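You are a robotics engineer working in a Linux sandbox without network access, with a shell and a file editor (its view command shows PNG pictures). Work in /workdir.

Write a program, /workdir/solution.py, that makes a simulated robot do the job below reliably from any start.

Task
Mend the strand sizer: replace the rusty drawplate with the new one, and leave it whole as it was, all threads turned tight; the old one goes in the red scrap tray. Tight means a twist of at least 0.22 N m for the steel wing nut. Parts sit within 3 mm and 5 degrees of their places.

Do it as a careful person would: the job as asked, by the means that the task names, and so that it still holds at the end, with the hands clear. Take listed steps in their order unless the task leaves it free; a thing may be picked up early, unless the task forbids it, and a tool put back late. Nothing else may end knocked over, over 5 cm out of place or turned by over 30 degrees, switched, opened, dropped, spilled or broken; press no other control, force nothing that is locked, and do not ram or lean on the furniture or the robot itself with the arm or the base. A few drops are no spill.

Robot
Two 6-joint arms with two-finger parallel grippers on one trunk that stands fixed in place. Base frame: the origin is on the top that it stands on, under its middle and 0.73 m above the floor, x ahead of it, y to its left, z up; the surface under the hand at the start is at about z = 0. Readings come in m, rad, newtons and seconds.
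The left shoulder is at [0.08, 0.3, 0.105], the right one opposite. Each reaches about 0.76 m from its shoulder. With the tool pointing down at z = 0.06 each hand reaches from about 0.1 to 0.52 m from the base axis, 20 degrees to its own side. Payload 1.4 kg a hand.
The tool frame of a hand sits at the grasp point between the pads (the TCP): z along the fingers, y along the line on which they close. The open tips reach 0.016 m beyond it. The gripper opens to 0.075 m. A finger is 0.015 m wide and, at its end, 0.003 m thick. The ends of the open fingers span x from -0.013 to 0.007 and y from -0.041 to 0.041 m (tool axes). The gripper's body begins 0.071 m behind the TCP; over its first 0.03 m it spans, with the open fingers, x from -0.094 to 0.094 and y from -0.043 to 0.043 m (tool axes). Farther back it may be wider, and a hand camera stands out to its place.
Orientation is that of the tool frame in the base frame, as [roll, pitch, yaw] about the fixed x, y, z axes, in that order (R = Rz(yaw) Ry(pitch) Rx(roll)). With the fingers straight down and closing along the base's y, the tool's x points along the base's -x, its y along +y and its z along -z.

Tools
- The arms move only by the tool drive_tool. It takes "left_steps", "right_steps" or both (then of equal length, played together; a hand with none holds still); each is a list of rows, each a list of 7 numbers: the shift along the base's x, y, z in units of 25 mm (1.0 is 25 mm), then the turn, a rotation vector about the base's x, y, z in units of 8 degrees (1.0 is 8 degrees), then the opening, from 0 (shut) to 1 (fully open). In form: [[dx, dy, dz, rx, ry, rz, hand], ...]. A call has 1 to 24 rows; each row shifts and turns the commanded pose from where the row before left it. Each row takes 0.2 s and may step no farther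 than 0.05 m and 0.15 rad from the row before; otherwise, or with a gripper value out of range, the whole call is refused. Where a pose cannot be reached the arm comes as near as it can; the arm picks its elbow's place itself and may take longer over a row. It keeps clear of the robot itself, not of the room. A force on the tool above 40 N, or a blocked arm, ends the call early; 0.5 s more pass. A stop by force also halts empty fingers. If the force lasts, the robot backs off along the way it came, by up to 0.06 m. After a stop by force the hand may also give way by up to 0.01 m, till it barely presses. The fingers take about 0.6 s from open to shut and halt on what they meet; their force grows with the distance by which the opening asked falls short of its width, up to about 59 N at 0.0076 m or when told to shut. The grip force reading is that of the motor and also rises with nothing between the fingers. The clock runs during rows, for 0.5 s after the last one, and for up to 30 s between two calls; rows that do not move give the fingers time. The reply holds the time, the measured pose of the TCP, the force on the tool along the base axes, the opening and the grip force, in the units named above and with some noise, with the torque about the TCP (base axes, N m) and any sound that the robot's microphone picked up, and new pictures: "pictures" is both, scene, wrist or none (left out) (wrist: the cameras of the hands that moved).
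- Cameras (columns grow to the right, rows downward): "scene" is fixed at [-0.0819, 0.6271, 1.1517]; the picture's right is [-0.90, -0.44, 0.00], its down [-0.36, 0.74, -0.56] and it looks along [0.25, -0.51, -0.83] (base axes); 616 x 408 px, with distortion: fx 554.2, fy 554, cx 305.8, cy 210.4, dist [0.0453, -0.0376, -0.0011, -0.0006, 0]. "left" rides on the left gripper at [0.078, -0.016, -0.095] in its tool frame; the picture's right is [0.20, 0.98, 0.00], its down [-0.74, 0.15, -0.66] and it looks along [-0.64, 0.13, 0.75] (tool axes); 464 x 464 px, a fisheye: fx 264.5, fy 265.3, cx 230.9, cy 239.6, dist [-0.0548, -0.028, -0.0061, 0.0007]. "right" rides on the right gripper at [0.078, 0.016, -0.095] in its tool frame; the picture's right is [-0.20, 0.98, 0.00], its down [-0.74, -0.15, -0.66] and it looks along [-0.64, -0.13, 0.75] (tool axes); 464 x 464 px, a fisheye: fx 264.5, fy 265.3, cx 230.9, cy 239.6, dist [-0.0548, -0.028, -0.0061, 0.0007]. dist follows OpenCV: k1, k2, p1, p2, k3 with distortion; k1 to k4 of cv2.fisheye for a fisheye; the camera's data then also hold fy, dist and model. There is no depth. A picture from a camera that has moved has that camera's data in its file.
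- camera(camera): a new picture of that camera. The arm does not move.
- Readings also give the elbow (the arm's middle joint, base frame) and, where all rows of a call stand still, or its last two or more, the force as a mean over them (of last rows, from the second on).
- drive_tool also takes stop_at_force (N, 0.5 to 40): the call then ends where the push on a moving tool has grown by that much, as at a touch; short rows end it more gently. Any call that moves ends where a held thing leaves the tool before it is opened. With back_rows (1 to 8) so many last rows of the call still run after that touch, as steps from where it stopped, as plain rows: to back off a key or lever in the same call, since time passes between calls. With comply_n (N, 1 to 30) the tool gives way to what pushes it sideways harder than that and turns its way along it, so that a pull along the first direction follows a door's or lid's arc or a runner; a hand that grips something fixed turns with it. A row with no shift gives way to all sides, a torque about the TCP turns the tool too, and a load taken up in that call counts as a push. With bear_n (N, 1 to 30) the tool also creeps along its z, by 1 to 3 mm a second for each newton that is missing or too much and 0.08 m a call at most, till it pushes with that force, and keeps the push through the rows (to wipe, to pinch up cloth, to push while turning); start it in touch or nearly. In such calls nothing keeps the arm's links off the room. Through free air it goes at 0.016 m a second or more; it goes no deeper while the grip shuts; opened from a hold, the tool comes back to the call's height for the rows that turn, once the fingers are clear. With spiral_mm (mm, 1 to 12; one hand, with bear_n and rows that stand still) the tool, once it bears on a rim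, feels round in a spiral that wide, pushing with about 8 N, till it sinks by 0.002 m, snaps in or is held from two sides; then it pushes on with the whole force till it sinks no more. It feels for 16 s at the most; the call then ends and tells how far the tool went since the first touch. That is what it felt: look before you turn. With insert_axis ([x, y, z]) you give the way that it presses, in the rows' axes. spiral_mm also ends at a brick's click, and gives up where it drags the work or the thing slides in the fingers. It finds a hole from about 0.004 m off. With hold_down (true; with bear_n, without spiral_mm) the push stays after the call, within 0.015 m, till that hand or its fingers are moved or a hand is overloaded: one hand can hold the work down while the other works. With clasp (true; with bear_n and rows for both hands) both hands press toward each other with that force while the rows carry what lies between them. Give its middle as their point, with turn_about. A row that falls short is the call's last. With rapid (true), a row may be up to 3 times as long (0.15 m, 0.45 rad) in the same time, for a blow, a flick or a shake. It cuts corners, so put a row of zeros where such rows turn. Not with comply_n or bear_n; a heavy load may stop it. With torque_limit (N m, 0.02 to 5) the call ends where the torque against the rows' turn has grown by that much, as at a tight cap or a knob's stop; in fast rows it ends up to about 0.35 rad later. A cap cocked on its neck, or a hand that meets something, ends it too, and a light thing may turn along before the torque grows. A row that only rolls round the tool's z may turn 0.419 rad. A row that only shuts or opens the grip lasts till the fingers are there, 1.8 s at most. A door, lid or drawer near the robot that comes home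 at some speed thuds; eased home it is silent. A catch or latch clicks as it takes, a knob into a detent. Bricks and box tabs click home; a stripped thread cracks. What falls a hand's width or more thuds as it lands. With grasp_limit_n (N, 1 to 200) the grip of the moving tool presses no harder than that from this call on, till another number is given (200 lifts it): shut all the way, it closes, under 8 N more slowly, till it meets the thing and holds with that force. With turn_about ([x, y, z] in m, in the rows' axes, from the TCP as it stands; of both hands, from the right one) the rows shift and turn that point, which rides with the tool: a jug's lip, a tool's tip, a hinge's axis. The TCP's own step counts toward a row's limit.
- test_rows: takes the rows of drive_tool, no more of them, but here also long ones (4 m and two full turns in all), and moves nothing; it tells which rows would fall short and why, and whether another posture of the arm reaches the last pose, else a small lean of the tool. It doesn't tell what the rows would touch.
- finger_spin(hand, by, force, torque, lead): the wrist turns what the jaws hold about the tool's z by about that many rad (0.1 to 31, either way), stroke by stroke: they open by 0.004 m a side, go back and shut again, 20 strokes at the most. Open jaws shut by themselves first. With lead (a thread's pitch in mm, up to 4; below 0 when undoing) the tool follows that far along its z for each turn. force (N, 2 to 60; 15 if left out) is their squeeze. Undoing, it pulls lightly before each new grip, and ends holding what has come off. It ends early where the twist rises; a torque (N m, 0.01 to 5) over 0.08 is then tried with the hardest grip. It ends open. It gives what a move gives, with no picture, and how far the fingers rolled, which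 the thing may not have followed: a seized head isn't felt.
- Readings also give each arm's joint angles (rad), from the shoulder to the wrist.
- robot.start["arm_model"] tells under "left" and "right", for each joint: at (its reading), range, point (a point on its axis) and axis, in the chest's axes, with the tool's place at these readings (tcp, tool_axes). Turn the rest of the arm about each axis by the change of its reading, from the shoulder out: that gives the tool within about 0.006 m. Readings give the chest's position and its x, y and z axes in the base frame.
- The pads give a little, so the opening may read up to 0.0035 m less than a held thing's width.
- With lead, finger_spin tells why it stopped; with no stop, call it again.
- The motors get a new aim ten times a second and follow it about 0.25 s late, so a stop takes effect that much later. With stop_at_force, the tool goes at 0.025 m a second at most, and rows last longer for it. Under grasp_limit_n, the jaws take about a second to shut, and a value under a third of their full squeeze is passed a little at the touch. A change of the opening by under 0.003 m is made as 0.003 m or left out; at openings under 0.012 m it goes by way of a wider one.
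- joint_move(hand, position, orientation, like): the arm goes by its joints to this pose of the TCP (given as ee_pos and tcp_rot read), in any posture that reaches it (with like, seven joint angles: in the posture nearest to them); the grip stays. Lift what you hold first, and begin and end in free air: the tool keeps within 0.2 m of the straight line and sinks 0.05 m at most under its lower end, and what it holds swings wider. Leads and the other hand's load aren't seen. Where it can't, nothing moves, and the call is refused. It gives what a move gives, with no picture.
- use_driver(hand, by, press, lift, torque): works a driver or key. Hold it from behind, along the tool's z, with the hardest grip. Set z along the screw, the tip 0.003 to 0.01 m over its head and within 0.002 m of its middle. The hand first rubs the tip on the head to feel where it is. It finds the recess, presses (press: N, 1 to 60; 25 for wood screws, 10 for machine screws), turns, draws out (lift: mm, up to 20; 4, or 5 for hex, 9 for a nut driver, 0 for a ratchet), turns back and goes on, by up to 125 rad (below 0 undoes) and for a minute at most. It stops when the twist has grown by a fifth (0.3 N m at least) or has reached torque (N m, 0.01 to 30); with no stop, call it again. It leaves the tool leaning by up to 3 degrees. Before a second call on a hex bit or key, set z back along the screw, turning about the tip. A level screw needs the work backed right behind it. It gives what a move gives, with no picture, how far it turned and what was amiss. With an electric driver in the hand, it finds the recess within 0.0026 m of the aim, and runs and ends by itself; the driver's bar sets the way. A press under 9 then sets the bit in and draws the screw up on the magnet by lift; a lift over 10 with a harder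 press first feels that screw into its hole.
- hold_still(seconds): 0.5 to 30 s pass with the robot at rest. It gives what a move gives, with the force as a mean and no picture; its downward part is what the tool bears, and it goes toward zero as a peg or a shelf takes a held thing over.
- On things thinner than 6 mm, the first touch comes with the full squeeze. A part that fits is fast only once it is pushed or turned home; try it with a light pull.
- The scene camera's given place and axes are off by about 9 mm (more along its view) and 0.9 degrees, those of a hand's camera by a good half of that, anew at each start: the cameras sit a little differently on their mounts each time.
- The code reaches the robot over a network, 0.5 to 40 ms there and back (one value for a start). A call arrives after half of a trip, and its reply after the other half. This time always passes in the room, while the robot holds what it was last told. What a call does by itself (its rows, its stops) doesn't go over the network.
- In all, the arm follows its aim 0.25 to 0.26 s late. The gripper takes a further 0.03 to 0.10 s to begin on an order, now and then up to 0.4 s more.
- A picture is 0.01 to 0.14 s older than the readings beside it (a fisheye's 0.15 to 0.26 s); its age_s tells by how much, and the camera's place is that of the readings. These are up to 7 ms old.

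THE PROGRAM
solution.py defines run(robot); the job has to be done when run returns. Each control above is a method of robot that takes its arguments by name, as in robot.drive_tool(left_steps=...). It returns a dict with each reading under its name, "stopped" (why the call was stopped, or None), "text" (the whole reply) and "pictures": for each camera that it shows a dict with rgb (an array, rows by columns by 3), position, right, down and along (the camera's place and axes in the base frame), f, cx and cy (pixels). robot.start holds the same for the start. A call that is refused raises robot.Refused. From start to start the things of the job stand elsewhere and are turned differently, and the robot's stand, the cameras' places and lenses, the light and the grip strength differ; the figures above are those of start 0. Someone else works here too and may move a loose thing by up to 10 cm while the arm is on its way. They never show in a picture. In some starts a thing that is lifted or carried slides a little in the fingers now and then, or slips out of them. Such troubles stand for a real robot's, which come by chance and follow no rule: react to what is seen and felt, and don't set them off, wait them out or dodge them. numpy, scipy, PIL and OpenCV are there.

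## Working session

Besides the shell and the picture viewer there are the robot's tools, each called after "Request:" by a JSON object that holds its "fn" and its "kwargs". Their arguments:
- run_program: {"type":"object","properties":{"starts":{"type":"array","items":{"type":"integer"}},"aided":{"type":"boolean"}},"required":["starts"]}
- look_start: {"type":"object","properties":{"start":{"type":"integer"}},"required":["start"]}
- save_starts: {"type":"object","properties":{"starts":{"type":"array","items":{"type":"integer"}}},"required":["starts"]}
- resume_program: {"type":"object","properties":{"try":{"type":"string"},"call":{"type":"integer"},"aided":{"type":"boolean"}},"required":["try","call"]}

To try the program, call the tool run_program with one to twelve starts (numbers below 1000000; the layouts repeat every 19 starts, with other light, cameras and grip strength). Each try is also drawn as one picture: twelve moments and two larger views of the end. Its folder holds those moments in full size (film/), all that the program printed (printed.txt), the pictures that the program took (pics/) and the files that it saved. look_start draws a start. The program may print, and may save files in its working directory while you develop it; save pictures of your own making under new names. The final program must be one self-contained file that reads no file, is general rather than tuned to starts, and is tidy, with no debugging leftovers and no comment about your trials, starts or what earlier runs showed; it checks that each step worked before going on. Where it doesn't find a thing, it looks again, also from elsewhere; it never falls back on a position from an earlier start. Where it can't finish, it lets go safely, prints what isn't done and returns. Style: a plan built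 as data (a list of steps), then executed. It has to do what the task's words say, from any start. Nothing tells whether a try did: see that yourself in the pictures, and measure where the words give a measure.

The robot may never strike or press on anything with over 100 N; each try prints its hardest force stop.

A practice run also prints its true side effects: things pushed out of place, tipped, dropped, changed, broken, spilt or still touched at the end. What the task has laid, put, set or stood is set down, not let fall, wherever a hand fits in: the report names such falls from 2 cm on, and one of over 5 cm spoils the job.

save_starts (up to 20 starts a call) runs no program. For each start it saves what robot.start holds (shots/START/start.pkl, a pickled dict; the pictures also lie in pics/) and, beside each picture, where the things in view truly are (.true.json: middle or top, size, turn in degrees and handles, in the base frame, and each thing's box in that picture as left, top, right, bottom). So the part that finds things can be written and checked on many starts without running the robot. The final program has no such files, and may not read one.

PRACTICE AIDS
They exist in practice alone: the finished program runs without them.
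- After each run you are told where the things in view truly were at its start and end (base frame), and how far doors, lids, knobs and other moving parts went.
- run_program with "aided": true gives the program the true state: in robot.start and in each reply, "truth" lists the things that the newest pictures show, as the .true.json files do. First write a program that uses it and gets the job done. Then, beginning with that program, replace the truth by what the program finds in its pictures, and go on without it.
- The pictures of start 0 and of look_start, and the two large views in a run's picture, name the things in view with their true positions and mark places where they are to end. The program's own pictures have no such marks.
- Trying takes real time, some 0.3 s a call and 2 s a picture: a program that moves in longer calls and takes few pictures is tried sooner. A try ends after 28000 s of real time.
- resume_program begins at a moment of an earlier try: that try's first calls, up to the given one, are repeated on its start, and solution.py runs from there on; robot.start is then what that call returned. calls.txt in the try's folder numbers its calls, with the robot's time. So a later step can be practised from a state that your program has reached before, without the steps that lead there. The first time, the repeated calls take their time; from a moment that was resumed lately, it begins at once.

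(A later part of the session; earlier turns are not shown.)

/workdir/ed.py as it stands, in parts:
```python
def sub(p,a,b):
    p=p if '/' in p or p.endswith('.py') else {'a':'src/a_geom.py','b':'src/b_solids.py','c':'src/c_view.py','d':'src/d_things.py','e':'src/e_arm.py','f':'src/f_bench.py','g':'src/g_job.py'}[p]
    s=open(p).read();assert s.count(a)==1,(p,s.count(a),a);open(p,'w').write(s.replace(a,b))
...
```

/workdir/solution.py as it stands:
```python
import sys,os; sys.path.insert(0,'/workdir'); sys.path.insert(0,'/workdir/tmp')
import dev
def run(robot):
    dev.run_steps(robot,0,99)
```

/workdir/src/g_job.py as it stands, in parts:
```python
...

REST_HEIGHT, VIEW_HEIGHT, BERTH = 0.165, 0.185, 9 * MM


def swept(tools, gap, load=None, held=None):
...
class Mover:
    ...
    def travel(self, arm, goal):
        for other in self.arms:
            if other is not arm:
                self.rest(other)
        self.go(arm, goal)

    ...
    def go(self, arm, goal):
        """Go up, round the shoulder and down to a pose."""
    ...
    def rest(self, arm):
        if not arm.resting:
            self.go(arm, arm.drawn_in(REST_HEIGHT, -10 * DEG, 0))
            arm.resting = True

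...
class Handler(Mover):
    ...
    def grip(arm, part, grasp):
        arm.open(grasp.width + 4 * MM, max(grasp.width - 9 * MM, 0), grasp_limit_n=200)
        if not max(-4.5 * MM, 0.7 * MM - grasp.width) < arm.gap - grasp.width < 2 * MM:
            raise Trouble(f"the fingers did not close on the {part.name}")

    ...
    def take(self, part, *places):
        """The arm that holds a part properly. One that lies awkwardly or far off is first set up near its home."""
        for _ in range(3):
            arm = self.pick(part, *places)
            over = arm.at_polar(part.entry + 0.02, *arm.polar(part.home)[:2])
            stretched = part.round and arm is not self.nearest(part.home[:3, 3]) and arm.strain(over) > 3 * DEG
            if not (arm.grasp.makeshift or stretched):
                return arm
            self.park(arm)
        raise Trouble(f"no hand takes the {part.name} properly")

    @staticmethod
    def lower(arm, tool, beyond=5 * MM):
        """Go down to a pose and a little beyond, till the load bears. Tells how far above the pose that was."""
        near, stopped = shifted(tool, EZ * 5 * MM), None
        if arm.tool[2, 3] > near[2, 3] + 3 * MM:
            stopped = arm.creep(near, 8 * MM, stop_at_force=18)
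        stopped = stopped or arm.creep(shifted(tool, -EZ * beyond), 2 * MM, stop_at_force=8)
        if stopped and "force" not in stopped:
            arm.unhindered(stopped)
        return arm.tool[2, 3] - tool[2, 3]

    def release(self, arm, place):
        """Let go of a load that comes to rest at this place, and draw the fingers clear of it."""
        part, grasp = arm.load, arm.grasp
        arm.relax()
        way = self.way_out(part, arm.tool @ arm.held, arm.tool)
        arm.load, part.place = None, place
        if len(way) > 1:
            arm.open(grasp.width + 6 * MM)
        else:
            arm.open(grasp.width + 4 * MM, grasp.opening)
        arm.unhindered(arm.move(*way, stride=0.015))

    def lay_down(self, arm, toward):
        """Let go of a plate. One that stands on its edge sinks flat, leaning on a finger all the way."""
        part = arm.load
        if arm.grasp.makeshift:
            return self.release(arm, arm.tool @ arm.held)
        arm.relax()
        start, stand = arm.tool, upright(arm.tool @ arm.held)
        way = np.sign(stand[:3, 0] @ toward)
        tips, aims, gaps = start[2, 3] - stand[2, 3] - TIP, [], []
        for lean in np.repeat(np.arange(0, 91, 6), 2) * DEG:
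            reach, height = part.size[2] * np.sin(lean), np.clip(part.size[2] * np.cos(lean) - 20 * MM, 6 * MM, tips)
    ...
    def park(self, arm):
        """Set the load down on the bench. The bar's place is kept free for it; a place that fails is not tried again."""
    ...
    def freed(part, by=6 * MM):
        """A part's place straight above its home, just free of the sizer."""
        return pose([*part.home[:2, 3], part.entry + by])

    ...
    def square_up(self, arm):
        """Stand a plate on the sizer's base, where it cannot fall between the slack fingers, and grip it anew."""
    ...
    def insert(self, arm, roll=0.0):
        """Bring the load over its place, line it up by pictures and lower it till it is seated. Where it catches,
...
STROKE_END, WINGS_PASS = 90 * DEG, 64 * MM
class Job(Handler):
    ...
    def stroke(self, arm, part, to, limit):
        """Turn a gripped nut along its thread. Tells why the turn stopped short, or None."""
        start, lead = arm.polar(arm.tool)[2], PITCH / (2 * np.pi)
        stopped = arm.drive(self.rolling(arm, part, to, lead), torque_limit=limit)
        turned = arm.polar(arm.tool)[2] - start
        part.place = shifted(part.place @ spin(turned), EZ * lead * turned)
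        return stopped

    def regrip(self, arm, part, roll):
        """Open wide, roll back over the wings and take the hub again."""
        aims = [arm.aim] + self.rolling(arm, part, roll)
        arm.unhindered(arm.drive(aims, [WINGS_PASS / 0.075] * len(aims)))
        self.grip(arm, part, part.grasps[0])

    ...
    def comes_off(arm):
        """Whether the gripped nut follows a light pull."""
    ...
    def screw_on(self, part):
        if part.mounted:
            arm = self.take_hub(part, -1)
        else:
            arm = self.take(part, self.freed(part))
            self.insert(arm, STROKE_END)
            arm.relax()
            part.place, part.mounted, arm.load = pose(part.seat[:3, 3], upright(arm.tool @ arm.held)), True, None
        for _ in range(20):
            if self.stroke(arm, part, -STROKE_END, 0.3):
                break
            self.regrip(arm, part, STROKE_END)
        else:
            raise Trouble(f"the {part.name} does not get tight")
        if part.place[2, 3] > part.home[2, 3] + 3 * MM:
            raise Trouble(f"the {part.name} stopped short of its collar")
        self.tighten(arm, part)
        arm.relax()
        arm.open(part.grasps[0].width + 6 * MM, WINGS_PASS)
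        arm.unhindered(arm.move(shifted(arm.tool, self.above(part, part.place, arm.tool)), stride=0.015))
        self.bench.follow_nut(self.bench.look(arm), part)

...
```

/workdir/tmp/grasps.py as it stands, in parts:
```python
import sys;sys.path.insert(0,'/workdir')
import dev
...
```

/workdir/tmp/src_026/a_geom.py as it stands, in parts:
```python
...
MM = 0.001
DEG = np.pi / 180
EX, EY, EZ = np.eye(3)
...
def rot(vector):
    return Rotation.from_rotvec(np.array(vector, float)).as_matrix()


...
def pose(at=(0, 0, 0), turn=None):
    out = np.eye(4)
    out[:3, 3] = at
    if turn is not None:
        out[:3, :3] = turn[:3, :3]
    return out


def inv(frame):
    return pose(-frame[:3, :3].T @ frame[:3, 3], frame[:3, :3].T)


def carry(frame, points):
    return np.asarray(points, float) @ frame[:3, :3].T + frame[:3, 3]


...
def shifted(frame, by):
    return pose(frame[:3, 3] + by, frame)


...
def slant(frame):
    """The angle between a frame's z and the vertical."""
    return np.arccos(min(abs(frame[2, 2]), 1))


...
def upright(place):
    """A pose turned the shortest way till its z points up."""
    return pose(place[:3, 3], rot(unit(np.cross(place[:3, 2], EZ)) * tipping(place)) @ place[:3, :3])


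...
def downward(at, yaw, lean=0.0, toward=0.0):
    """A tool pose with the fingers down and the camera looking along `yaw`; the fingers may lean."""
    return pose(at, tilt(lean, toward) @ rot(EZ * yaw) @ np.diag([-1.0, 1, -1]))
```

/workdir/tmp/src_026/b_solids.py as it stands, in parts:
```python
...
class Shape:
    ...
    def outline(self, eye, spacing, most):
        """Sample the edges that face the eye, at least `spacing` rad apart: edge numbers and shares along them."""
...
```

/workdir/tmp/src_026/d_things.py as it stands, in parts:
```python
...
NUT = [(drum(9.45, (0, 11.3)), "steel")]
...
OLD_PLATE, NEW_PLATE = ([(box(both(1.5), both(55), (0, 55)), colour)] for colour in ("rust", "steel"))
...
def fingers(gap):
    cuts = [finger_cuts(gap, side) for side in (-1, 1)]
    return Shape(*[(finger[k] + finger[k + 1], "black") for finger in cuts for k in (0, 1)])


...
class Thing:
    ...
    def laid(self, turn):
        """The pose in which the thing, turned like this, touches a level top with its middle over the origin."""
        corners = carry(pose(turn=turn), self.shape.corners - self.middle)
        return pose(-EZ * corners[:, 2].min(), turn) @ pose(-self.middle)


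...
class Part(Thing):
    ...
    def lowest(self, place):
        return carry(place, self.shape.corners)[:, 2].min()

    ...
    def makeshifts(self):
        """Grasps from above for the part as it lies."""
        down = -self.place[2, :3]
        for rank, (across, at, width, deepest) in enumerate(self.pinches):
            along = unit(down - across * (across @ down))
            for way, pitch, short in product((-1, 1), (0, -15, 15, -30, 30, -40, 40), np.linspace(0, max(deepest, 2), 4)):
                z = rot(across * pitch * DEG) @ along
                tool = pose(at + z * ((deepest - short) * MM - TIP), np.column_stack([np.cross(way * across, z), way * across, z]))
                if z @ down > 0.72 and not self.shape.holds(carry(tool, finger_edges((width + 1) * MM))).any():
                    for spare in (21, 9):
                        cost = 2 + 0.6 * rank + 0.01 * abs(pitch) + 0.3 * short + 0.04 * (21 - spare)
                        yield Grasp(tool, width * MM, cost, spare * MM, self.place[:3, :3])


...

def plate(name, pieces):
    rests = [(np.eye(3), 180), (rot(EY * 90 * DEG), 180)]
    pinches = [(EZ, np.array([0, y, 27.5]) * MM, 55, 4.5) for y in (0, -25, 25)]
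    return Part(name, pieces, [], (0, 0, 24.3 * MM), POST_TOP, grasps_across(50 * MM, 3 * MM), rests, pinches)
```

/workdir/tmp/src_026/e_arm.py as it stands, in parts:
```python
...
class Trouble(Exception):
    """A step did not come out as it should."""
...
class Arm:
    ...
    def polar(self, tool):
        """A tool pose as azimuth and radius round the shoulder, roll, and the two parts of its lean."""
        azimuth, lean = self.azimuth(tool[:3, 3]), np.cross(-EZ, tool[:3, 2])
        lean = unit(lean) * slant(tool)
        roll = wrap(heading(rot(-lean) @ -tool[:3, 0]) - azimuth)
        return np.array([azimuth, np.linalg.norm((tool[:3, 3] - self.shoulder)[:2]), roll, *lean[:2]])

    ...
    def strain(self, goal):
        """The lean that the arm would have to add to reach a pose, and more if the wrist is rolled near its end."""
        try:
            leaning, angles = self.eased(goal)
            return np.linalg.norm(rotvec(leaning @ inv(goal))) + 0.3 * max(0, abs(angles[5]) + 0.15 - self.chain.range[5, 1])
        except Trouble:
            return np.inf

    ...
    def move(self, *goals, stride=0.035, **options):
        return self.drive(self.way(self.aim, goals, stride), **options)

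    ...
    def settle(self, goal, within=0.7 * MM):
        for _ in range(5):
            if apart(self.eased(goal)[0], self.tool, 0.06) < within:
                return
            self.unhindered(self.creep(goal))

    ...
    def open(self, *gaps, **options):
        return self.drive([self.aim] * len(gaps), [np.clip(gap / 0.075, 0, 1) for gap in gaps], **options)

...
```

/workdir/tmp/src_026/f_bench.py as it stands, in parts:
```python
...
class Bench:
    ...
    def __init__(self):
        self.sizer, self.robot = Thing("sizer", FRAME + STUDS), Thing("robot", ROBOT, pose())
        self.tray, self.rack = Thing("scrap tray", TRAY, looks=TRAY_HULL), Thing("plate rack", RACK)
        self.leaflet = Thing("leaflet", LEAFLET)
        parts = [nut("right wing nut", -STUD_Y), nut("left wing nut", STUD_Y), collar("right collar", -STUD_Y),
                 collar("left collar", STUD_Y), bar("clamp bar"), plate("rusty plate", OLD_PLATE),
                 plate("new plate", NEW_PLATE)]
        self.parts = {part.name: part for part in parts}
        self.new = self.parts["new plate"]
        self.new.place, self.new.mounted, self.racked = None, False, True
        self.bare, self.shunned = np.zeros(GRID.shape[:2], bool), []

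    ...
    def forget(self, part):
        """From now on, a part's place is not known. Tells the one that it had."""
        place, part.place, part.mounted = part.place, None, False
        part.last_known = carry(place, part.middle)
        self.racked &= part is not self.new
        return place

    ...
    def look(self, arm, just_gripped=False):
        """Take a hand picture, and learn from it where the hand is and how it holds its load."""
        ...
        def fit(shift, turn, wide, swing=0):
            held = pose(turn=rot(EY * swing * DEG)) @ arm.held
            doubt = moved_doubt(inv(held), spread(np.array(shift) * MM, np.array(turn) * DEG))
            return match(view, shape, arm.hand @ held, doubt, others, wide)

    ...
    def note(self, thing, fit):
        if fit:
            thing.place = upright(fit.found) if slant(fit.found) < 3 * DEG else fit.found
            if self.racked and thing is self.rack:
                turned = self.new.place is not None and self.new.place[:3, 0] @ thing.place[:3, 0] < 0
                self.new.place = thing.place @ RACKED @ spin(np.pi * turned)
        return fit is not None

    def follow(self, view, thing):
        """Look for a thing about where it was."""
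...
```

```bash
cd /workdir; export OMP_NUM_THREADS=1 OPENBLAS_NUM_THREADS=1; cat > tmp/edit.py <<'E'
import sys; sys.path.insert(0,'/workdir')
from ed import *
sub('f','''            if self.racked and thing is self.rack:
                turned''','''            if thing.pieces is NUT and abs(thing.lowest(thing.place)) < 6 * MM:
                # A nut hardly shows how far off it is, but it lies on the bench.
                ray = carry(thing.place, thing.middle) - fit.outline.view.pose[:3, 3]
                thing.place = shifted(thing.place, -ray * thing.lowest(thing.place) / ray[2])
            if self.racked and thing is self.rack:
                turned''')
sub('g','''            part.place, part.mounted, arm.load = pose(part.seat[:3, 3], upright(arm.tool @ arm.held)), True, None
        for _ in range(20):
            if self.stroke(arm, part, -STROKE_END, 0.3):
                break
            self.regrip(arm, part, STROKE_END)
''','''            part.place = pose(part.seat[:3, 3], upright(arm.tool @ arm.held))
        for _ in range(20):
            stopped = self.stroke(arm, part, -STROKE_END, 0.3)
            if arm.load and self.comes_off(arm):
                self.bench.forget(part)
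                raise Trouble(f"the {part.name} does not catch its thread")
            part.mounted, arm.load = True, None
            if stopped:
                break
            self.regrip(arm, part, STROKE_END)
''')
sub('d','''def plate(name, pieces):
    rests = [(np.eye(3), 180), (rot(EY * 90 * DEG), 180)]
    pinches = [(EZ, np.array([0, y, 27.5]) * MM, 55, 4.5) for y in (0, -25, 25)]
''','''def plate(name, pieces, asides):
    rests = [(np.eye(3), 180), (rot(EY * 90 * DEG), 180)]
    pinches = [(EZ, np.array([0, y, 27.5]) * MM, 55, 4.5) for y in asides]
''')
sub('f','''plate("rusty plate", OLD_PLATE),
                 plate("new plate", NEW_PLATE)]''','''plate("rusty plate", OLD_PLATE, (0, -25, 25)),
                 plate("new plate", NEW_PLATE, (-38, 38, 0))]''')
sub('d','''for the part as it lies.''','''for the part as it lies. The camera should be on the side where most of it is.''')
sub('d','''                    for spare in (21, 9):
                        cost = 2 + 0.6 * rank + 0.01 * abs(pitch) + 0.3 * short + 0.04 * (21 - spare)
''','''                    averted = tool[:3, 0] @ (at - self.middle) > 15 * MM
                    for spare in (21, 9):
                        cost = 2 + 0.6 * rank + averted + 0.01 * abs(pitch) + 0.3 * short + 0.04 * (21 - spare)
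''')
sub('g','''            if not (arm.grasp.makeshift or stretched):
                return arm
            self.park(arm)
        raise Trouble(f"no hand takes the {part.name} properly")
''','''            if not (arm.grasp.makeshift or stretched):
                return arm
            if part.thin and carry(arm.held, part.middle)[0] > 30 * MM and abs(arm.held[0, 1]) > 0.93:
                self.square_up(self.hand_over(arm))
            else:
                self.park(arm)
        raise Trouble(f"no hand takes the {part.name} properly")

    def hand_over(self, giver):
        """Pass a plate that is held by its edges, near its far end, to the other hand, which takes it by its faces."""
        part, shown, (taker,) = giver.load, copy(giver.load), set(self.arms) - {giver}
        inward = (90 if giver.side == "right" else -90) * DEG
        self.travel(giver, self.bench.robot.place @ downward(MEETING, 0, 45 * DEG, inward))
        self.bench.look(giver)
        grasp = min((grasp for grasp in part.grasps if grasp.tool[1, 3]), key=lambda grasp: (
            4 * taker.strain(self.freed(part, 10 * MM) @ grasp.tool) + slant(grasp.tool) + 0.1 * abs(taker.polar(grasp.tool)[2])))
        flips = [pose(part.middle, np.diag([a, b, a * b])) @ pose(-part.middle) for a, b in product((-1, 1), repeat=2)]
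        shown.place = max((giver.tool @ giver.held @ flip for flip in flips),
                          key=lambda place: place[2, 2] + (place @ grasp.tool)[:3, 0] @ giver.tool[:3, 0])
        try:
            self.go(taker, shown.place @ grasp.tool @ pose(EZ * -0.04))
            taker.open(grasp.opening)
            for back in (32 * MM, 0):
                view = self.bench.look(taker)
                view.blinds.append((fingers(giver.gap), inv(view.pose) @ giver.tool))
                self.bench.follow(view, shown)
                taker.settle(shown.place @ grasp.tool @ pose(EZ * -back), MM)
            self.grip(taker, part, grasp)
            giver.load, taker.load, taker.grasp, taker.held = None, part, grasp, inv(taker.tool) @ shown.place
        finally:
            for arm in (taker, giver):
                if not (arm.load or arm.resting):
                    arm.open(arm.gap + 5 * MM, arm.gap + 12 * MM)
                    arm.move(arm.tool @ pose(EZ * -0.05), stride=0.015)
                    self.rest(arm)
        self.bench.look(taker, just_gripped=True)
        return taker
''')
sub('g','''REST_HEIGHT, VIEW_HEIGHT, BERTH = 0.165, 0.185, 9 * MM
''','''REST_HEIGHT, VIEW_HEIGHT, BERTH = 0.165, 0.185, 9 * MM
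MEETING = (0.24, 0, 0.195)  # where the two hands meet, in the robot's frame
''')
E
python3 tmp/edit.py; python3 - <<'E'
import sys; sys.path.insert(0,'/workdir')
from dv import *
from d_things import *
p=plate('n',NEW_PLATE,(-38,38,0));p.place=p.laid(rot(EY*np.pi/2))
for g in sorted(p.makeshifts(),key=lambda g:g.makeshift)[:60:4]:
    print(round(g.makeshift,2),(g.tool[:3,3]*1000).round(1),g.tool[:3,0].round(2),g.tool[:3,2].round(2),(carry(inv(g.tool),p.middle)*1000).round(1))
E
cat tmp/grasps.py
```

```text
2.0 [-11.  -38.   27.5] [0. 1. 0.] [1. 0. 0.] [38.  0. 11.]
2.3 [ -9.5 -43.5  27.5] [-0.5   0.87  0.  ] [0.87 0.5  0.  ] [32.9  0.  30. ]
2.48 [-11.  -38.   27.5] [0. 1. 0.] [1. 0. 0.] [38.  0. 11.]
2.63 [-10.6 -35.2  27.5] [ 0.26  0.97 -0.  ] [ 0.97 -0.26  0.  ] [36.7  0.   1.2]
2.75 [-10.6  40.8  27.5] [-0.26 -0.97  0.  ] [ 0.97 -0.26  0.  ] [36.7  0.  20.8]
2.85 [ -9.6 -30.   27.5] [ 0.64  0.77 -0.  ] [ 0.77 -0.64  0.  ] [ 29.1   0.  -11.9]
2.9 [-14.  -38.   27.5] [0. 1. 0.] [1. 0. 0.] [38.  0. 14.]
3.0 [-11.  -38.   27.5] [ 0. -1.  0.] [1. 0. 0.] [-38.   0.  11.]
3.05 [-13.5 -41.6  27.5] [-0.26  0.97  0.  ] [0.97 0.26 0.  ] [36.7  0.  23.8]
3.08 [-11.   38.   27.5] [ 0. -1.  0.] [1. 0. 0.] [38.  0. 11.]
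3.2 [-12.1 -45.   27.5] [-0.5   0.87  0.  ] [0.87 0.5  0.  ] [32.9  0.  33. ]
3.2 [-11.    0.   27.5] [0. 1. 0.] [1. 0. 0.] [ 0.  0. 11.]
3.23 [-10.6  35.2  27.5] [ 0.26 -0.97  0.  ] [0.97 0.26 0.  ] [36.7  0.   1.2]
3.3 [-10.7 -47.   27.5] [-0.64  0.77  0.  ] [0.77 0.64 0.  ] [29.1  0.  38.4]
3.35 [-10.8  44.2  27.5] [-0.5  -0.87  0.  ] [ 0.87 -0.5   0.  ] [32.9  0.  31.5]
import sys;sys.path.insert(0,'/workdir')
import dev
from dev import *
class Dummy:
    start={};Refused=Exception
def job_of(x,places,mounted):
    job,R=dev.load(x['dir']+'/end.pkl',Dummy());b=job.bench
    for t in [b.sizer,b.tray,b.rack,b.leaflet,*b.parts.values()]: t.place=places.get(t.name)
    for p in b.parts.values(): p.mounted=mounted[p.name]
    for a in job.arms: a.load=None
    return job
def kinematic(job):
    for a in job.arms:
        def drive(aims,grips=None,a=a,**k):
            for aim in aims:
                q=a.chain.inverse(aim,a.angles)
                if q is None or a.chain.leeway(q)<0: print('UNREACHABLE ROW',end=' ');continue
                if abs(q-a.angles).max()>.6: print('JUMP',np.degrees(q-a.angles).round(),end=' ')
                a.angles=q;a.aim=a.reading=aim;a.path.append(a.tool)
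        a.drive=drive;a.path=[];a.aim=a.reading
dev.G['R']=None
def cases(*ends):
    for f in ('nut','bar'):
        for x,P,places,mounted in pickle.load(open(f'/workdir/tmp/poses_{f}.pkl','rb')):
            if x['part'].endswith(ends):
                job=job_of(x,places,mounted);part=job.bench.parts[x['part']];part.place,part.mounted=P,False
                yield x,job,part
if __name__=='__main__':
  for x,job,part in cases(*sys.argv[1:]):
    t0=time.time();P=part.place
    print(x['s'],x['part'][:7],(carry(P,part.middle)*1000).round(),f'tilt {np.degrees(np.arccos(P[2,2].clip(-1,1))):.0f}',end=' ')
    try:
        arm,g=job.choose(part,job.freed(part));T=P@g.tool
        print(arm.side,f'w {g.width*1000:.0f}/{g.opening*1000:.0f} ms {g.makeshift:.2f} lean {np.degrees(slant(T)):.0f} roll {np.degrees(arm.polar(T)[2]):.0f} strain {np.degrees(arm.strain(T)):.0f}',end=' ')
        if g.makeshift and part.size[0]>.01:
            kinematic(job);job.travel(arm,shifted(T,job.above(part,P,T)));arm.move(T);arm.gap=g.width
            held=inv(g.tool);part.place=None;arm.load,arm.grasp,arm.held=part,g,held;job.draw_up(arm);arm.path=[]
            Q=job.parking(arm,part,g,held);T=Q@g.tool;job.travel(arm,shifted(levelled(T),EZ*.03));arm.move(shifted(T,EZ*.015))
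            print(f'rows {len(arm.path)} top {max(t[2,3] for t in arm.path)*1000:.0f} clear {job.bench.clearance(swept(arm.path,arm.gap,part,held),part)*1000:.0f}',end=' ')
            print(f'-> {(Q[:3,3]*1000).round()} tilt {np.degrees(np.arccos(Q[2,2].clip(-1,1))):.0f} lean {np.degrees(slant(T)):.0f} roll {np.degrees(arm.polar(T)[2]):.0f} r {arm.polar(T)[1]:.2f}',end=' ')
    except Trouble as e: print('TROUBLE',e,end=' ')
    print(f'{time.time()-t0:.1f}s')
```

```bash
cd /workdir && ls && ls src tmp runs && wc -l src/* && cat solution.py | head -30
```

```text
__pycache__
ba.py
build.py
dev.py
dev0.py
drops.py
dv.py
ed.py
exp.py
kin.py
pics
runs
shapes_dev.py
sheet.py
shots
show.sh
solution.py
src
start0
stats.py
t1.py
t2.py
t3.py
t4.py
tmp
vis0.py
runs:
002_start1
003_start3
004_start12
004_start3
005_start13
006_start13
007_start3
008_start3
009_start3
010_start3
011_start3
012_start3
013_start3
014_start3
015_start3
016_start3
017_start3
018_start11
018_start2
018_start3
019_start2
020_start3
021_start38
021_start39
021_start40
021_start42
021_start43
021_start45
021_start46
021_start47
021_start48
021_start49
021_start51
021_start53
022_start57
022_start58
022_start59
022_start60
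022_start61
022_start63
022_start64
022_start65
022_start68
022_start69
022_start70
022_start74
023_start76
023_start77
023_start78
023_start79
023_start80
023_start81
023_start82
023_start83
023_start84
023_start85
023_start86
023_start87
024_start88
024_start89
024_start90
024_start91
024_start92
024_start93
024_start94
024_start95
024_start96
024_start97
024_start98
024_start99
025_start100
025_start101
025_start102
025_start103
025_start104
025_start105
025_start106
025_start107
025_start108
025_start109
025_start110
025_start111
026_start112
026_start113
026_start114
026_start115
026_start116
026_start117
026_start118
026_start119
026_start120
026_start121
026_start122
026_start125
027_start113
027_start120
027_start121
027_start122
027_start126
027_start127
027_start128
027_start129
027_start130
027_start131
027_start132
027_start133

src:
__pycache__
a_geom.py
b_solids.py
c_view.py
d_things.py
e_arm.py
f_bench.py
g_job.py
head.txt

tmp:
__pycache__
a.png
a.py
b.png
built.py
c.png
cal.pkl
cal2.py
cal3.py
d0.txt
d1.txt
dd.py
dry.py
e1.py
e2.py
e3.py
e4.py
e5.py
e6.py
edit.py
err.py
feel.py
force.py
fp.pkl
grasps.py
held.py
ident.py
lf.py
lf2.py
lf3.py
lost.py
meet.py
nutobs.pkl
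o1.txt
o2.txt
pf.py
pf2.py
pk.py
pl.py
poses.py
poses_bar.pkl
poses_nut.pkl
pv.py
q.py
replay_cal.py
res.pkl
res2.pkl
rk.py
s.png
s0.png
s2.png
sheet0.png
sheet12.png
sheet18.png
sheet6.png
src_021
src_022
src_023
src_024
src_025
src_026
stub.py
stub0.py
t.py
t1.py
t2.py
t3.py
t5.py
t6.py
t7.py
t8.py
wb.py
z.py
zs.py
      0 src/__pycache__
    102 src/a_geom.py
     73 src/b_solids.py
    237 src/c_view.py
    187 src/d_things.py
    260 src/e_arm.py
    352 src/f_bench.py
    774 src/g_job.py
      5 src/head.txt
   1990 totalwc: src/__pycache__: Is a directory
```

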